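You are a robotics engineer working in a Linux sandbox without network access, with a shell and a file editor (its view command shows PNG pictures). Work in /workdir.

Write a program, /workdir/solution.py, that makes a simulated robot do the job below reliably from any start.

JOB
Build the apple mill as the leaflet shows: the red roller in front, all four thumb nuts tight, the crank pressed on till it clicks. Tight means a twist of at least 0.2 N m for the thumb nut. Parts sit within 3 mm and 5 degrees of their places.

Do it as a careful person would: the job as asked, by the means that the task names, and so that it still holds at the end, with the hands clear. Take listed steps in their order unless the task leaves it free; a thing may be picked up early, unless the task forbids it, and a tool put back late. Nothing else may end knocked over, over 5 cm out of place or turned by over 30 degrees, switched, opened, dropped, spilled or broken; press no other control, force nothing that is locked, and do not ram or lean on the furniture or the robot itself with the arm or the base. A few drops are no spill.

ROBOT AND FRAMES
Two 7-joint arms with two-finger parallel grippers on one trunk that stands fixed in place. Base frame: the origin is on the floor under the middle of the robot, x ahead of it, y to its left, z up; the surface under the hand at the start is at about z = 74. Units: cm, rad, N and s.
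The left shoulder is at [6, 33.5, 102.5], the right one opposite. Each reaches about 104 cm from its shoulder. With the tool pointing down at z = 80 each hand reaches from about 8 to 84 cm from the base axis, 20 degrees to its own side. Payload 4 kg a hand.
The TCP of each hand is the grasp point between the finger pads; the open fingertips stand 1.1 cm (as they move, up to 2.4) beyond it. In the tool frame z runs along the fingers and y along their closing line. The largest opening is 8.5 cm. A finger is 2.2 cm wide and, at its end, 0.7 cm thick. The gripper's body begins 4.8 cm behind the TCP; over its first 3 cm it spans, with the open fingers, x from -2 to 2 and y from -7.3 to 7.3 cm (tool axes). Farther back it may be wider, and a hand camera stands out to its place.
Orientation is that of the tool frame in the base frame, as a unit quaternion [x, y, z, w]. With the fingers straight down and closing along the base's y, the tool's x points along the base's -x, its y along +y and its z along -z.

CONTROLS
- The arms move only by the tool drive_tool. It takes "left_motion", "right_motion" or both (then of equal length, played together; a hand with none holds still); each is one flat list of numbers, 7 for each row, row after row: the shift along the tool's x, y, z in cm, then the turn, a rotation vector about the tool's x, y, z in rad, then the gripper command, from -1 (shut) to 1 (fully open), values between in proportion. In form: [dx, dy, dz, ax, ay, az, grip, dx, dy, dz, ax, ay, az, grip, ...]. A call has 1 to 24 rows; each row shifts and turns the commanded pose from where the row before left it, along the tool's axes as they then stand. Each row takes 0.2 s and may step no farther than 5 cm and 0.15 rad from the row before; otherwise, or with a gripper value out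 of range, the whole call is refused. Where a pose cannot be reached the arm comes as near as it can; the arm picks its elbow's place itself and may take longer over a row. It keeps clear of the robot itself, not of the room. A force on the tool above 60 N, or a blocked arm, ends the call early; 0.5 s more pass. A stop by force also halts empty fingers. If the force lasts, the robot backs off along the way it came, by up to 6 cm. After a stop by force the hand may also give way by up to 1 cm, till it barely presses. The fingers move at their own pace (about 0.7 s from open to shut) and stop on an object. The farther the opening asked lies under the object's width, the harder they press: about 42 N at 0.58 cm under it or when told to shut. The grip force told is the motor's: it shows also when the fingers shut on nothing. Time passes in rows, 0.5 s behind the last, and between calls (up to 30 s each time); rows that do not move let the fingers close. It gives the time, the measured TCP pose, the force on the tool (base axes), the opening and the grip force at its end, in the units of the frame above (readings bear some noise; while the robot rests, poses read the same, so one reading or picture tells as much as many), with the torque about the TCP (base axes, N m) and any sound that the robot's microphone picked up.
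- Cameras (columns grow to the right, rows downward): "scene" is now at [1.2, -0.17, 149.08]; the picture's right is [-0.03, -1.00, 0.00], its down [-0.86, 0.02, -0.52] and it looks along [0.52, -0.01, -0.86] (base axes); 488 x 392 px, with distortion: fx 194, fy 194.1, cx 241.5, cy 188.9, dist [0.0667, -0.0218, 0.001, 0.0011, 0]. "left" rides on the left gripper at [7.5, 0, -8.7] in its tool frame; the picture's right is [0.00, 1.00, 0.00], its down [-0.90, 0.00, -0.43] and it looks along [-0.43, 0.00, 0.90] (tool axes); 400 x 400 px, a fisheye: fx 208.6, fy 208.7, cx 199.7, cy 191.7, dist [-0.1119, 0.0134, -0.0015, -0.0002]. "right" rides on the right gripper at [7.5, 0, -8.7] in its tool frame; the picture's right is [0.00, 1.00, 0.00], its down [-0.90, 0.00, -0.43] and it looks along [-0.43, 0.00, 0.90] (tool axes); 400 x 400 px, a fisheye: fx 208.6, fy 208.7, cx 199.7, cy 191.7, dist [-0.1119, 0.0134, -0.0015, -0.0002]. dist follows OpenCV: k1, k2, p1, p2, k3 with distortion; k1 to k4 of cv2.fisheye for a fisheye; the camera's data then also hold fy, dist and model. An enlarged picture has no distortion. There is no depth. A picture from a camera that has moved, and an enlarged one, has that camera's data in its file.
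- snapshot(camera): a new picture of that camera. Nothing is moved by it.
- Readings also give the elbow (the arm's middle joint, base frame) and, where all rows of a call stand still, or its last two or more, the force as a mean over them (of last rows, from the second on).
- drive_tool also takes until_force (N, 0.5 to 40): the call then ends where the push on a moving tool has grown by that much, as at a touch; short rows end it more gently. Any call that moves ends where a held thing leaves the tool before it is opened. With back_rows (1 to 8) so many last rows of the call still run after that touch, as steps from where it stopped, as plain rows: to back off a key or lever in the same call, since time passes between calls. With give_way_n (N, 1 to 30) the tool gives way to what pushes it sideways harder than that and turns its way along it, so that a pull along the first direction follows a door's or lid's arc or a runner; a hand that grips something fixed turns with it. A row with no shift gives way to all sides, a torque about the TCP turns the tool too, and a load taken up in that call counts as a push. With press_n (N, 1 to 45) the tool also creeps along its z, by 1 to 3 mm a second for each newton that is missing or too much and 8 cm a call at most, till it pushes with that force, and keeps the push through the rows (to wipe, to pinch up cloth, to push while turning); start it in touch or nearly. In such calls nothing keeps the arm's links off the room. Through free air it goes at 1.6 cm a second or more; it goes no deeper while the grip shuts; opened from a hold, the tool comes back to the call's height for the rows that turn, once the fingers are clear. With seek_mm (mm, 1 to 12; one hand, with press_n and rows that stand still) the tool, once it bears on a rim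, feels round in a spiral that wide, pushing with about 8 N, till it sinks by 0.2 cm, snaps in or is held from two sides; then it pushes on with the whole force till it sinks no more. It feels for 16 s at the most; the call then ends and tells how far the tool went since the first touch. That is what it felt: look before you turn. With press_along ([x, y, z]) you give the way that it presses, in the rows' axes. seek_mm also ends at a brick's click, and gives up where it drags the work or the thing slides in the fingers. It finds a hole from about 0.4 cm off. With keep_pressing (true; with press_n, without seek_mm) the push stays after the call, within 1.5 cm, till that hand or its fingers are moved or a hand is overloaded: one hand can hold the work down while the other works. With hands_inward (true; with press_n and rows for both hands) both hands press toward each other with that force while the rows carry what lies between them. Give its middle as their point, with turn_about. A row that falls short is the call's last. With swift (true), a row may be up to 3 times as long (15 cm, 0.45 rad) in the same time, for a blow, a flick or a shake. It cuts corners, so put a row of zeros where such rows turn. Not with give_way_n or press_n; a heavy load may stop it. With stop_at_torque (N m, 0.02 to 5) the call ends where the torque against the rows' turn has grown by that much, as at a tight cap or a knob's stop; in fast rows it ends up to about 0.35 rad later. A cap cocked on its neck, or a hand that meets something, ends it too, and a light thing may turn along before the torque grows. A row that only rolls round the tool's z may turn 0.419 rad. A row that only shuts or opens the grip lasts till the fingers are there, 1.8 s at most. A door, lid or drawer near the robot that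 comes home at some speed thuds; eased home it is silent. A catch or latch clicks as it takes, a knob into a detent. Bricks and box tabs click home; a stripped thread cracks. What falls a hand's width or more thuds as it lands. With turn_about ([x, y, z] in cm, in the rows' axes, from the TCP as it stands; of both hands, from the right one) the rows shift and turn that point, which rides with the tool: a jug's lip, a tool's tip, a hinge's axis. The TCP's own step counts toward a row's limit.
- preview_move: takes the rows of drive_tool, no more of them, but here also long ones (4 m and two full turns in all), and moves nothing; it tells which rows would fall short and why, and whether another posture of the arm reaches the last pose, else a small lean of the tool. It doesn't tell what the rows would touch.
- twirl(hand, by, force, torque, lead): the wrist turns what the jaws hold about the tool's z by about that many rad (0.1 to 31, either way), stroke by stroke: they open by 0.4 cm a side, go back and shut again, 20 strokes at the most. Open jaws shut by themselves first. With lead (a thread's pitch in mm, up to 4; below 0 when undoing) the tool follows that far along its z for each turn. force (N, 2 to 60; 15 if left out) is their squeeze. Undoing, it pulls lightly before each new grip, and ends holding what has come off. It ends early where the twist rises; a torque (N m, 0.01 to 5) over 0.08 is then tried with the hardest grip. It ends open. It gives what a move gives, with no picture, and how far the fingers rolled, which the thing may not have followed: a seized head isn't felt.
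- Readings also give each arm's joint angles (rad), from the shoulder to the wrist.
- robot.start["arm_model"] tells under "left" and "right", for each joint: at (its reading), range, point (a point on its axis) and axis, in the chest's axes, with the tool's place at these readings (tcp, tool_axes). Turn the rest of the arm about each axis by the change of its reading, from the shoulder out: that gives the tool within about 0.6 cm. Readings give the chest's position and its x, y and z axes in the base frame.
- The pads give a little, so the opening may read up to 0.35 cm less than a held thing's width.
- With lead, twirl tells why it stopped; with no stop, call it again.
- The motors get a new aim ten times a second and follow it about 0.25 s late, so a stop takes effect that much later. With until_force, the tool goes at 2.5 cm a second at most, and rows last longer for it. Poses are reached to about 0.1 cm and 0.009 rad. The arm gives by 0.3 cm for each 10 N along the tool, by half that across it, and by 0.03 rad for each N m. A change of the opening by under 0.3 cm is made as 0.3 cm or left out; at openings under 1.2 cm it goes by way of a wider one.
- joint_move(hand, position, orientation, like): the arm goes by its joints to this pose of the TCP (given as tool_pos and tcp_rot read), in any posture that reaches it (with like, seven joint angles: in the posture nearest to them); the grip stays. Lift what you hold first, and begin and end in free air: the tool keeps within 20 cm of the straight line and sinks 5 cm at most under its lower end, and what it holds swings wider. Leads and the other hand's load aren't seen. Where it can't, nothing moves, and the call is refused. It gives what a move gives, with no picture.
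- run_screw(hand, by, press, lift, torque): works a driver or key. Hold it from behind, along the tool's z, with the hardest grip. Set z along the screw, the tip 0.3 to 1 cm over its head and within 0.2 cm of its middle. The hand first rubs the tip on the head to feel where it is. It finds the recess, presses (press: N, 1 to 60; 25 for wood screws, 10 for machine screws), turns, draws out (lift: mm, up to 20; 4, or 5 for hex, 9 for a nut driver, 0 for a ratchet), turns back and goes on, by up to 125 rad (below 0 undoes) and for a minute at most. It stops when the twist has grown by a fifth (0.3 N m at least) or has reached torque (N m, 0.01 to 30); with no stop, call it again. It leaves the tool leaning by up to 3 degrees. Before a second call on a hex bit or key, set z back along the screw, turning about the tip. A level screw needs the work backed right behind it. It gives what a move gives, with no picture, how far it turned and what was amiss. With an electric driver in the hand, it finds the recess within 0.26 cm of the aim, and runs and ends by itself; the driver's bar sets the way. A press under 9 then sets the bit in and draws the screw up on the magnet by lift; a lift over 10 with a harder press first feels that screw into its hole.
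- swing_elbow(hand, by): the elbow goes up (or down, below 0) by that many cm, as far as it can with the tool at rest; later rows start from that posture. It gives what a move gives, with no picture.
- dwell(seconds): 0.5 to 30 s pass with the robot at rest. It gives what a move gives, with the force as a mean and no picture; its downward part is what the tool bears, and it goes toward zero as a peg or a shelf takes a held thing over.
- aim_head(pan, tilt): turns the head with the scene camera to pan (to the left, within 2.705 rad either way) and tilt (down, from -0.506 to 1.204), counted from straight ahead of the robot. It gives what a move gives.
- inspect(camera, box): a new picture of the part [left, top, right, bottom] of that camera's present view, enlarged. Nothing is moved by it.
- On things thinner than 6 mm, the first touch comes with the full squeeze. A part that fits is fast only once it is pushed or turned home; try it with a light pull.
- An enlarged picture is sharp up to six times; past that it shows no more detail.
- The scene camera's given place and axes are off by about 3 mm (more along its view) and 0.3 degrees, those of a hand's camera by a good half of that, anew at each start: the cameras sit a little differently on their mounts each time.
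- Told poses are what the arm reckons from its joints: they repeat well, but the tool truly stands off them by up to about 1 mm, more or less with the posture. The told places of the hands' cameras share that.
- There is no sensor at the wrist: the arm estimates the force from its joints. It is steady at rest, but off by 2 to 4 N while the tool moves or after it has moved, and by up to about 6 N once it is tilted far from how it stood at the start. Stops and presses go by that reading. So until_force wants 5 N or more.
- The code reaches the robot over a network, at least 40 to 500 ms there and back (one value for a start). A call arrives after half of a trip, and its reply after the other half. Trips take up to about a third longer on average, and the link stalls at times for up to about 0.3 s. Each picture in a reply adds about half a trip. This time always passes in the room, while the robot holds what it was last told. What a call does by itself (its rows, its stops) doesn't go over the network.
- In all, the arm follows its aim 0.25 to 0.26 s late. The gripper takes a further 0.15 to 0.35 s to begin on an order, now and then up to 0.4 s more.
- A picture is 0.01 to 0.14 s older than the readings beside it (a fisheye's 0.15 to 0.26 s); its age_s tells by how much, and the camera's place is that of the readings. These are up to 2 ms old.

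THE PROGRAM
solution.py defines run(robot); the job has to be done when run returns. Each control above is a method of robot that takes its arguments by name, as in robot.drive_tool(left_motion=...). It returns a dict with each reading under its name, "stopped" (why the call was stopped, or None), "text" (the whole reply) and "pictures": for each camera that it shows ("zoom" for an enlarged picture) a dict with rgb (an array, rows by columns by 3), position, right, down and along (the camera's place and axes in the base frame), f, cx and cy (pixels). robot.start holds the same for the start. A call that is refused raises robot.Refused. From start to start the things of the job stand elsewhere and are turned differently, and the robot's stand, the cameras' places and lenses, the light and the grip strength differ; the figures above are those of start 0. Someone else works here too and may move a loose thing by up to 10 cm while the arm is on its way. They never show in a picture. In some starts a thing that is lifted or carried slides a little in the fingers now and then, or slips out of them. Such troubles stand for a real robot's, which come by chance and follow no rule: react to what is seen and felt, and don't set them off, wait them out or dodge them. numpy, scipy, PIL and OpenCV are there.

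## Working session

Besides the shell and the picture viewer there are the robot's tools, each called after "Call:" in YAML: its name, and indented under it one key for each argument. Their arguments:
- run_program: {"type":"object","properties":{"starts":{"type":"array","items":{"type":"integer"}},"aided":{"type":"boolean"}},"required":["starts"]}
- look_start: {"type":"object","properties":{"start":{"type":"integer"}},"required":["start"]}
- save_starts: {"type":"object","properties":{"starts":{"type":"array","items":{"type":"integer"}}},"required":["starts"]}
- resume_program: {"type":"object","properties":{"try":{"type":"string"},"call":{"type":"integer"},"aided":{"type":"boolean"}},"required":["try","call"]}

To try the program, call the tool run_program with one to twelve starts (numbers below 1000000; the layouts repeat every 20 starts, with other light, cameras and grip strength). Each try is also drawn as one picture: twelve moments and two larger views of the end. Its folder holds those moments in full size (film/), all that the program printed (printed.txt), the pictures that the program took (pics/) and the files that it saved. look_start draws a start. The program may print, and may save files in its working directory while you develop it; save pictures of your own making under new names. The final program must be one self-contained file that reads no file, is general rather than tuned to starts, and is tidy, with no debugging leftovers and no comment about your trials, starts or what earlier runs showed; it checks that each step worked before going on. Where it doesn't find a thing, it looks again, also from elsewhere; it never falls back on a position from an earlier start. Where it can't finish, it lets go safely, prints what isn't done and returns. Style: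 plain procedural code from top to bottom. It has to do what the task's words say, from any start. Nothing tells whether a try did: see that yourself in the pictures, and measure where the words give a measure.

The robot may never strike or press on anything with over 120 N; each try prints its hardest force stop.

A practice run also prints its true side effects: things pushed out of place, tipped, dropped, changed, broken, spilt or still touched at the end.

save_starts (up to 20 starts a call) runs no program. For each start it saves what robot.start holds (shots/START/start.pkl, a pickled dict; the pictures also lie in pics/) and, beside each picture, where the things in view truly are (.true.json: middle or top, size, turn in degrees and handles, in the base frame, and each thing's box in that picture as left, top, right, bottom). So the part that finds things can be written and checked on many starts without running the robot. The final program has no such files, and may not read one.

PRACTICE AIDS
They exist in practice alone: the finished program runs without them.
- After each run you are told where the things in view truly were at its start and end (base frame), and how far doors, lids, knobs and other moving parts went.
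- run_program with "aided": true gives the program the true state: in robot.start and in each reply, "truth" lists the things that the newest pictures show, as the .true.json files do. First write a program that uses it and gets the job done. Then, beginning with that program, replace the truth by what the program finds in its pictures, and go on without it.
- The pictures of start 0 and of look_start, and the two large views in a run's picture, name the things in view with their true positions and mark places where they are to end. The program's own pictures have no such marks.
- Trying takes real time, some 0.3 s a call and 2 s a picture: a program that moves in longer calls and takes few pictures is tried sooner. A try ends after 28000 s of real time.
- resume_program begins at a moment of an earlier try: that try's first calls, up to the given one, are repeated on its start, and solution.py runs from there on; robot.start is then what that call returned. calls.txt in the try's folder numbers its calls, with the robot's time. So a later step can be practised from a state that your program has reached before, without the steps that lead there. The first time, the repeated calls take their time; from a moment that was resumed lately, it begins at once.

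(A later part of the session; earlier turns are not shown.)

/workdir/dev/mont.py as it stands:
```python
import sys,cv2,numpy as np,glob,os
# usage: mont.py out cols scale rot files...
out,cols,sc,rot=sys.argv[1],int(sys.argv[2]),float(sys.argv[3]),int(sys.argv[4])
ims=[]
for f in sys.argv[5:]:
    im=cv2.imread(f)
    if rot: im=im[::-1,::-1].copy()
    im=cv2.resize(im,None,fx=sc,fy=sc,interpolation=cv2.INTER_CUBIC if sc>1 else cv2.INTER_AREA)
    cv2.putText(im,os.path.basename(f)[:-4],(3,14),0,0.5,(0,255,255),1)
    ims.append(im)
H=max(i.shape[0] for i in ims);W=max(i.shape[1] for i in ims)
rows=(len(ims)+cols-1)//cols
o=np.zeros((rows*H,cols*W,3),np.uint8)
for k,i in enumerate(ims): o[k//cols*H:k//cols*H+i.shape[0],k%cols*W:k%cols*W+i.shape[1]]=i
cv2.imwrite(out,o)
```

View /workdir/runs/020_start0/film.png

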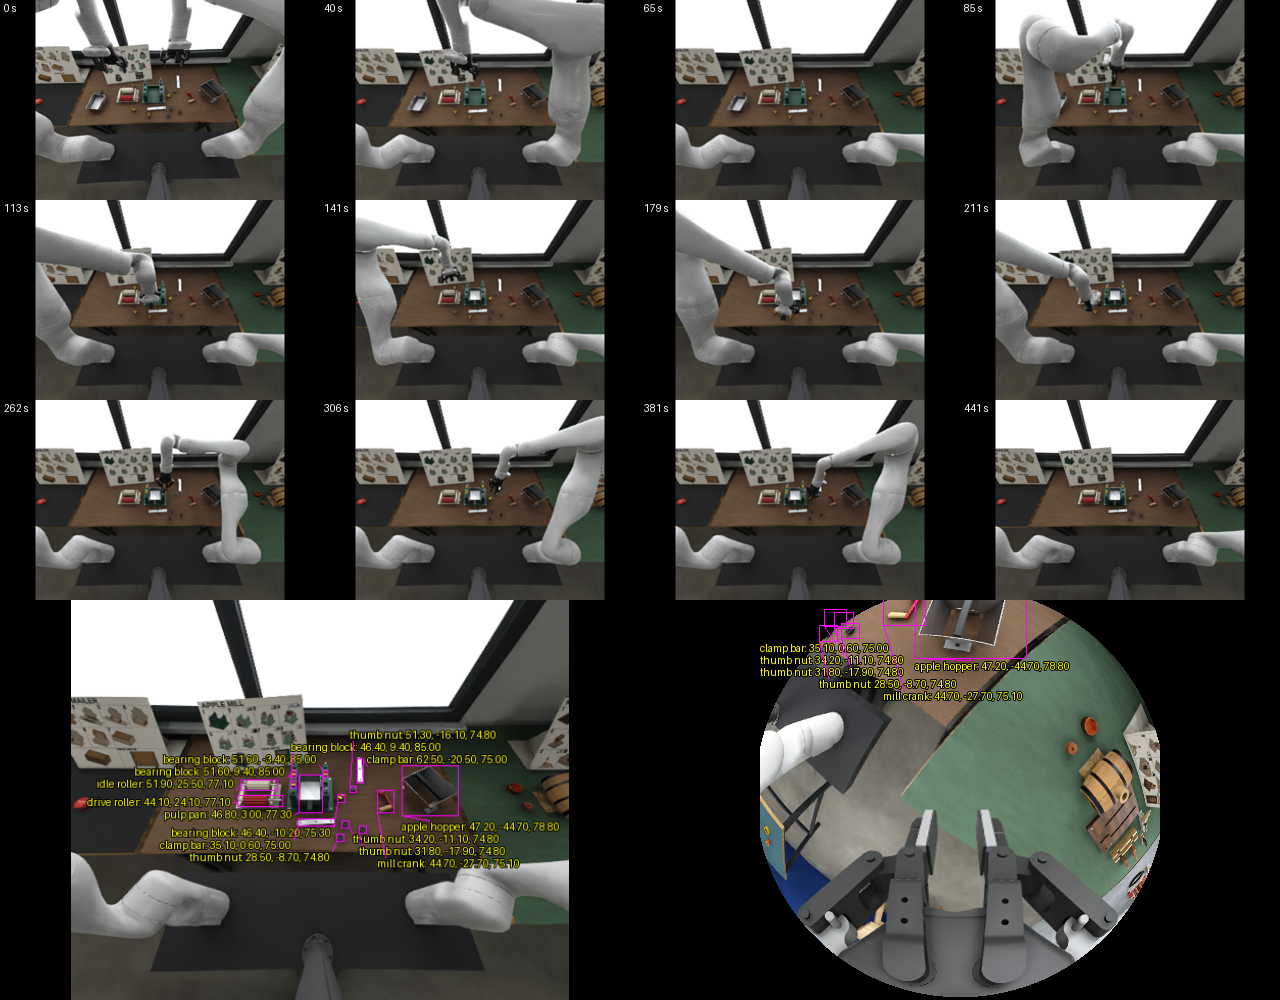

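```bash
cd /workdir && show(){ echo "== $1"; awk -F'[][|]' -v a=$2 -v b=$3 '$2>=a && $2<=b' runs/$1/log.txt | cut -c1-${4:-170}; }; show 020_start8 230 248 200; show 020_start8 290 320 150| grep -v wide | head -20; cd runs/020_start8; ls *nut*.jpg | head -12; python3 ../../dev/mont.py /tmp/a.jpg 4 0.75 0 $(ls *nut*.jpg | head -8)
```

```text
== 020_start8
[230|422] placed bar [0.92 0.91 0.86 0.67] [0.08 0.03 0.01] [-0.82  0.27  0.13] TRUE [ 0.04 -0.06  0.06] yaw -90.0 tilt 0
[230|422] CHECKPOINT bar
[230|422] plan nut right  [  0.    0.    2.9   0.  180.    0. ] 5.05 -3.0
[234|437] look nut [0.66 0.66 0.28 0.14] [ 0.11  0.03 -0.06  0.    0.    0.  ]
[237|444] gripped 2.69 2.65 [ 0.07  0.01 -0.03  0.11  0.11  0.24]
[241|450]    wide 0.9 0.89 [-0.03  0.01  0.07 -0.13 -1.   -0.05]
[241|450] held 0.9 [ 0.    0.02  0.01 -0.08 -0.52 -0.01] frame 0.93 67 [-0.04  0.01 -0.  ] 0.01 TRUE [-0.12  0.01 -0.02] yaw -85.0 tilt 0
[241|450] off [ 0.1  -0.06 -0.1   0.08 -0.31  0.09]
[244|454]     drive_tool | stopped in row 6 (right hand): TOUCH
[244|454] down [ 0.06 -0.01  0.61 -0.04  0.27  0.09] [ 2.7  3.7 -3. ]
[245|480]     twirl | fingers rolled: 5.411 / strokes: 2 / stopped: the grip shut on nothing
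[247|481] placed nut [0.28 0.27 0.23] [-0.01  0.01  0.27] [-0.21  0.06 -0.  ] TRUE [-1.4  -0.75 -0.21] yaw -166.0 tilt 180
[247|481] MISHAP the nut is not to be seen in its place
== 020_start8
[295|564] plan nut right  [  0.    0.    2.9   0.  180.    0. ] 5.05 -3.0
[299|576] look nut [0.72 0.72 0.33 0.17] [ 0.13  0.05 -0.06 -0.    0.   -0.  ]
[302|582] gripped 2.56 2.65 [-0.05 -0.02 -0.05 -0.    0.23  0.12]
[307|589] held 0.81 [-0.04  0.02  0.   -0.11 -0.28  0.01] frame 0.71 90 [-0.01 -0.06  0.  ] 0.01 TRUE [-0.12 -0.03  0.08] yaw 27.0 tilt 1
[307|589] off [ 0.1   0.09  0.01  0.1  -0.29  0.07]
[311|594]     drive_tool | stopped in row 7 (right hand): TOUCH
[311|594] down [ 0.07 -0.07  1.19 -0.13 -0.06 -0.04] [0.5 1.4 1.3]
[312|608]     drive_tool | the right tool went since the first touch: [0.04, 0.09, -0.49] / stopped in row 2 (right hand): it sank and bears again, or
[312|608] seek [ 0.15  0.1   0.69  1.48 -0.98 -0.51] [0.5 1.1 3. ]
[313|620]     twirl | fingers rolled: 0.192 / strokes: 2 / stopped: the twist at the wrist rose to the torque asked for
[315|621] placed nut [0.85 0.23 0.85] [0.04 0.   0.64] [0.05 0.28 0.  ] TRUE [-0.05 -0.04  0.02] yaw 5.0 tilt 0
[317|634]     twirl | fingers rolled: 0.035 / strokes: 2 / stopped: the twist at the wrist rose to the torque asked for
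[319|635] placed nut [0.88 0.27 0.88] [ 0.03 -0.02  0.64] [-0.13  0.28 -0.  ] TRUE [-0.04 -0.02  0.02] yaw 3.0 tilt 0
234_looknut.jpg
241_heldnut.jpg
247_placednut.jpg
299_looknut.jpg
307_heldnut.jpg
315_placednut.jpg
319_placednut.jpg
323_placednut.jpg
327_placednut.jpg
331_placednut.jpg
335_placednut.jpg
339_placednut.jpg
```

View /tmp/a.jpg

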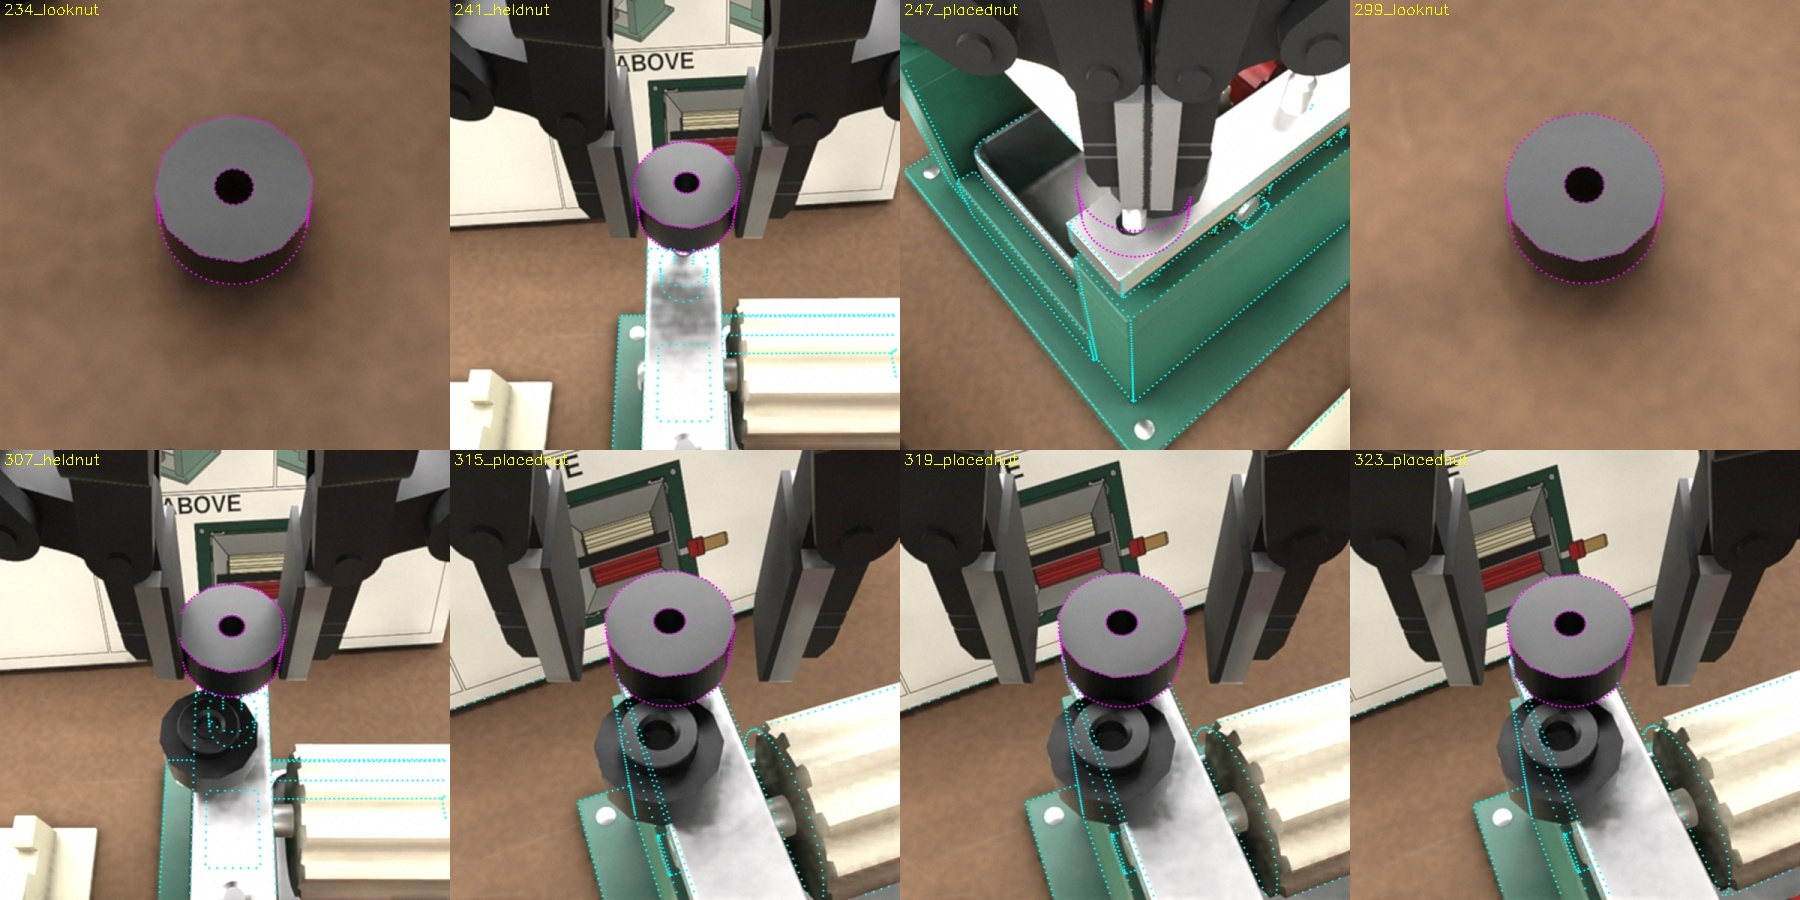

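```bash
cd /workdir; ls; ls src dev; wc -l src/*; cat src/00_head* src/10_geo* src/50_move*
```

```text
dev
pics
runs
shots
solution.py
src
start0
dev:
build.sh
ed.py
fit1.py
fit2.py
geo.py
hooks.py
lib0.py
mont.py
off.py
r1.py
r2.py
r3.py
run_survey.py
sum.sh
t1.py
t2.py
t3.py
t4.py
t5.py
t6.py
t7.py
t8.py
v.py

src:
00_head.py
10_geometry.py
20_shapes.py
25_parts.py
30_fit.py
40_find.py
50_move.py
60_look.py
70_grip.py
80_place.py
90_job.py
   12 src/00_head.py
   73 src/10_geometry.py
  126 src/20_shapes.py
  164 src/25_parts.py
   87 src/30_fit.py
  122 src/40_find.py
  234 src/50_move.py
  231 src/60_look.py
  212 src/70_grip.py
  201 src/80_place.py
  115 src/90_job.py
 1577 total
"""Builds the apple mill: pan, bearing blocks, rollers, clamp bars, thumb nuts, hopper, crank.

Parts are found by matching their shapes to the pictures. Each is picked up, compared with its
place in one hand-camera picture, put in by feel and checked. Lengths are in cm."""
from functools import lru_cache

import cv2
import numpy as np
from numpy.linalg import inv, norm
from scipy.optimize import least_squares
from scipy.spatial import ConvexHull
from scipy.spatial.transform import Rotation
# ---------------------------------------------------------------- poses and cameras

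def pose(p=(0, 0, 0), yaw=0.0, pitch=0.0, roll=0.0):
    """A 4 x 4 pose from a place and turns in degrees about z, then y, then x."""
    T = np.eye(4)
    T[:3, :3] = Rotation.from_euler("ZYX", [yaw, pitch, roll], degrees=True).as_matrix()
    T[:3, 3] = p
    return T


def small_move(v):
    """The pose of a shift v[:3] and a rotation vector v[3:]."""
    T = np.eye(4)
    T[:3, :3] = Rotation.from_rotvec(v[3:]).as_matrix()
    T[:3, 3] = v[:3]
    return T


def as_move(T):
    return np.r_[T[:3, 3], Rotation.from_matrix(T[:3, :3]).as_rotvec()]


def carry(T, points):
    return np.asarray(points, float) @ T[:3, :3].T + T[:3, 3]


def shifted(T, by):
    return pose(by) @ T


def unit(v):
    v = np.asarray(v, float)
    return v / np.maximum(norm(v, axis=-1, keepdims=True), 1e-9)


def yaw_of(T):
    return np.degrees(np.arctan2(T[1, 0], T[0, 0]))


def view_of(picture):
    """A picture with its lens, its camera's pose and a smoothed copy for finding edges."""
    u, _, vt = np.linalg.svd(np.column_stack([picture[k] for k in ("right", "down", "along")]))
    T = pose(picture["position"])
    T[:3, :3] = u @ vt
    image = cv2.GaussianBlur(picture["rgb"].astype(np.float32), (0, 0), 0.8)
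    return dict(picture, T=T, image=image)


def project(view, points):
    x, y, z = carry(inv(view["T"]), np.atleast_2d(points)).T
    if view.get("model") == "fisheye":
        r = np.hypot(x, y) + 1e-9
        angle = np.minimum(np.arctan2(r, z), 1.5)
        bent = angle * np.polyval(np.r_[view["dist"][::-1], 1], angle ** 2) / r
        a, b = x * bent, y * bent
    else:
        a, b = x / np.maximum(z, 0.05), y / np.maximum(z, 0.05)
        if "dist" in view:
            r2 = np.minimum(a * a + b * b, 3.0)
            bent = 1 + view["dist"][0] * r2 + view["dist"][1] * r2 ** 2
            a, b = a * bent, b * bent
    return np.column_stack([view["cx"] + view["f"] * a, view["cy"] + view.get("fy", view["f"]) * b])


def in_picture(view, pixels, margin=2):
    rows, columns = view["rgb"].shape[:2]
    return np.all((pixels >= margin) & (pixels <= [columns - 1 - margin, rows - 1 - margin]), axis=-1)


def colours_at(image, pixels):
    flat = pixels.reshape(-1, pixels.shape[-2], 2).astype(np.float32)
    got = cv2.remap(image, flat[..., 0], flat[..., 1], cv2.INTER_LINEAR, borderMode=cv2.BORDER_REPLICATE)
    return got.reshape(pixels.shape[:-1] + image.shape[2:])
# ---------------------------------------------------------------- moving the arms

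SIDE = {"left": 1, "right": -1}
OPEN = 8.5
TABLE = 74.0
DOWN = np.diag([-1.0, 1.0, -1.0, 1.0])
state = {}


class Mishap(Exception):
    """A step did not work; the message tells what was seen or felt."""


def begin(robot):
    state.clear()
    state.update(robot=robot, reply=robot.start, fixed=[], loose=[], built=[], mill=None, table=TABLE, busy=None, lost=None)
    for hand in SIDE:
        lens = view_of(robot.start["pictures"][hand])
        arm = robot.start["arm_model"][hand]
        state[hand] = dict(aim=tool(hand), gap=OPEN, held=None, mill=None, lens=lens, correction=pose(),
                           mount=inv(tool(hand)) @ lens["T"], sense=-np.sign(np.dot(arm["axis"][6], arm["tool_axes"][2])),
                           shoulder=np.add(robot.start["chest position"], arm["point"][1]))


def command(name, **arguments):
    reply = getattr(state["robot"], name)(**arguments)
    if "t" in reply:
        state["reply"] = reply
    return reply


def tool(hand):
    T = pose(state["reply"][hand + "_tool_pos"])
    T[:3, :3] = Rotation.from_quat(state["reply"][hand + "_tcp_rot"]).as_matrix()
    return T


def opening(hand):
    return state["reply"][hand + "_finger_gap"]


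def force(hand):
    return np.array(state["reply"][hand + "_ft_force"])


def apart(a, b):
    """The distance and the angle between two poses."""
    move = as_move(inv(a) @ b)
    return norm(move[:3]), norm(move[3:])


def leg(start, goal, step=4.5, turn_step=0.14, turns=0):
    """Poses along a straight line: the tool's z swings the short way while it twists, with extra full turns."""
    axis = np.cross(start[:3, 2], goal[:3, 2])
    swing = unit(axis) * np.arctan2(norm(axis), start[:3, 2] @ goal[:3, 2])
    left_over = start[:3, :3].T @ Rotation.from_rotvec(-swing).as_matrix() @ goal[:3, :3]
    twist = np.arctan2(left_over[1, 0], left_over[0, 0]) + 2 * np.pi * turns
    n = int(max(norm(goal[:3, 3] - start[:3, 3]) / step, np.hypot(norm(swing), twist) / turn_step)) + 1
    poses = []
    for s in np.arange(1, n + 1) / n:
        T = pose(start[:3, 3] + s * (goal[:3, 3] - start[:3, 3]))
        T[:3, :3] = Rotation.from_rotvec(s * swing).as_matrix() @ start[:3, :3] @ Rotation.from_rotvec(s * twist * UP).as_matrix()
        poses.append(T)
    return poses


def play(hand, poses, **options):
    """Drives through the poses; gives the last reply."""
    arm = state[hand]
    for first in range(0, len(poses), 24):
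        rows = []
        for T in poses[first:first + 24]:
            rows += [float(v) for v in as_move(inv(arm["aim"]) @ T)] + [float(np.clip(2 * arm["gap"] / OPEN - 1, -1, 1))]
            arm["aim"] = T
        reply = command("drive_tool", **{hand + "_motion": rows}, **options)
        distance, angle = apart(arm["aim"], tool(hand))
        if "on the row's line" in reply["text"]:
            arm["aim"] = shifted(arm["aim"], (tool(hand) - arm["aim"])[:3, 3])
        elif reply["stopped"] or "press_n" in options or distance > 0.15 or angle > 0.01:
            arm["aim"] = tool(hand)
        check_hold(hand)
        if reply["stopped"] or distance > 2.0 or angle > 0.1:
            break
    return reply


def check_hold(hand):
    """Notes a held part as loose again if the fingers have lost it."""
    held = state[hand]["held"]
    if held and ("left the tool" in str(state["reply"]["stopped"]) or opening(hand) < held["width"] / 2):
        state[hand]["held"] = None
        state["lost"] = dict(kind=held["kind"], T=tool(hand) @ held["T"])
        raise Mishap("the " + held["kind"] + " slipped out of the fingers")


def go(hand, goal, step=4.5, **options):
    return play(hand, leg(state[hand]["aim"], goal, step) + [goal], **options)


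def settle(hand, goal, within=0.07):
    """Goes to a pose nearby and corrects by the readings."""
    for _ in range(3):
        go(hand, goal, 2.0)
        distance, angle = apart(goal, tool(hand))
        if distance < within and angle < 0.008:
            return
        state[hand]["aim"] = tool(hand)
    if distance > 0.4 or angle > 0.04:
        raise Mishap("the arm fell short")


def set_fingers(hand, gap):
    state[hand]["gap"] = gap
    play(hand, [state[hand]["aim"]])


def elbow_up(hand, T):
    """The places of the elbow and the wrist for a pose of the tool, with the elbow up."""
    shoulder, wrist = state[hand]["shoulder"], T[:3, 3] - 31.0 * T[:3, 2]
    distance, line = norm(wrist - shoulder), unit(wrist - shoulder)
    along = np.clip((42.1 ** 2 - 31.4 ** 2 + distance ** 2) / (2 * distance), -42, 42)
    upward = np.array([0, 0.3 * SIDE[hand], 1])
    return shoulder + along * line + np.sqrt(42.1 ** 2 - along ** 2) * unit(upward - line * (upward @ line)), wrist


def posture(hand, T):
    """How far the wrist is from the shoulder, its bend, and the turn of the last joint."""
    elbow, wrist = elbow_up(hand, T)
    forearm = unit(wrist - elbow) @ T[:3, :3]
    return norm(wrist - state[hand]["shoulder"]), np.arccos(forearm[2]), np.arctan2(forearm[1], forearm[0])


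def strain(hand, T):
    """0 for an easy pose, 1 or more for one that is out of reach."""
    distance, bend, turn = posture(hand, T)
    return max((28.0 - distance) / 3.0, (distance - 66.0) / 6.0, (bend - 1.7) / 0.3, (0.5 - bend) / 0.3,
               0.7 * (abs(turn) - 2.6) / 0.55, 0.0)


def obstacles(without=None):
    things = state["fixed"] + state["built"] + state["loose"]
    return [(SHAPES[thing["kind"]], thing["T"]) for thing in things if thing is not without]


def clearance(shape, T, things, limit):
    least = min(limit, carry(T, shape["corners"])[:, 2].min() - state["table"] + 0.25)
    for other, at in things:
        least = gap_between(shape, T, other, at, least)
    return least


def hand_clearance(T, gap, things, limit=1.5):
    return clearance(gripper_shape(round(gap, 1)), T, things, limit)


def room_at(hand, T, things, limit):
    """The clearance of the hand and of what it holds."""
    held = state[hand]["held"]
    least = hand_clearance(T, max(opening(hand), state[hand]["gap"]), things, limit)
    return clearance(SHAPES[held["kind"]], T @ held["T"], things, least) if held else least


def route(hand, goal):
    """The lowest clear way to a pose, turning the way that the wrist can go; None if there is none."""
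    start, things = state[hand]["aim"], obstacles()
    wanted = min(2.0, room_at(hand, start, things, 2.0), room_at(hand, goal, things, 2.0)) - 0.3
    lowest = max(start[2, 3], goal[2, 3])
    for height in [None] + list(lowest + np.arange(0, 36, 3.0)):
        a, b = [T if height is None else shifted(T, (height - T[2, 3]) * UP) for T in (start, goal)]
        ways = [leg(start, a) + leg(a, b, turns=turns) + leg(b, goal) for turns in (0, 1, -1)]
        now = state[hand]["sense"] * state["reply"][hand + "_joint angles"][6]
        ends = [np.unwrap([now] + [posture(hand, T)[2] for T in way])[-1] for way in ways]
        way = ways[int(np.argmin(np.abs(ends) + [0, 0.3, 0.3]))]
        fine = [T for p, q in zip([start] + way, way) for T in leg(p, q, 2.3)]
        if all(24.8 < posture(hand, T)[0] < 72.5 for T in way[1:]) and all(room_at(hand, T, things, 2.0) > wanted for T in fine):
            return way
    return None


def raise_elbow(hand):
    """Keeps the elbow in the posture that the planning counts on."""
    if state["reply"][hand + "_elbow"][2] < elbow_up(hand, tool(hand))[0][2] - 5:
        command("swing_elbow", hand=hand, by=30.0)
        state[hand]["aim"] = tool(hand)


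def parking(hand):
    return pose((25, 62 * SIDE[hand], 112), 140 * SIDE[hand]) @ DOWN


def untangle(hand):
    """Lifts the hand and takes the arm by its joints to the posture in which it parks."""
    arm, goal = state[hand], parking(hand)
    go(hand, shifted(arm["aim"], max(114 - arm["aim"][2, 3], 0) * UP))
    if tool(hand)[2, 3] > 108 and "parked joints" in arm:
        try:
            command("joint_move", hand=hand, position=goal[:3, 3].tolist(), like=arm["parked joints"],
                    orientation=Rotation.from_matrix(goal[:3, :3]).as_quat().tolist())
        except state["robot"].Refused:
            return
        arm["aim"] = tool(hand)
        check_hold(hand)


def travel(hand, goal):
    """Takes the hand to a pose through free air."""
    for attempt in range(4):
        way = route(hand, goal)
        if way is None and attempt > 0:
            break
        if way is not None:
            if play(hand, way + [goal])["stopped"]:
                raise Mishap("the arm was stopped on its way")
            raise_elbow(hand)
            distance, angle = apart(goal, tool(hand))
            if distance < 1.5 and angle < 0.05:
                return settle(hand, goal, 0.15) if distance > 0.15 or angle > 0.01 else None
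        if way is None or attempt > 0:
            untangle(hand)
    raise Mishap("the arm found no way")


def park(hand):
    if apart(parking(hand), tool(hand))[0] > 2:
        travel(hand, parking(hand))
        state[hand].setdefault("parked joints", [float(q) for q in state["reply"][hand + "_joint angles"]])


def take_over(hand):
    """Makes room for this hand by parking the other."""
    for other in SIDE:
        if other != hand:
            park(other)
    state["busy"] = hand
```

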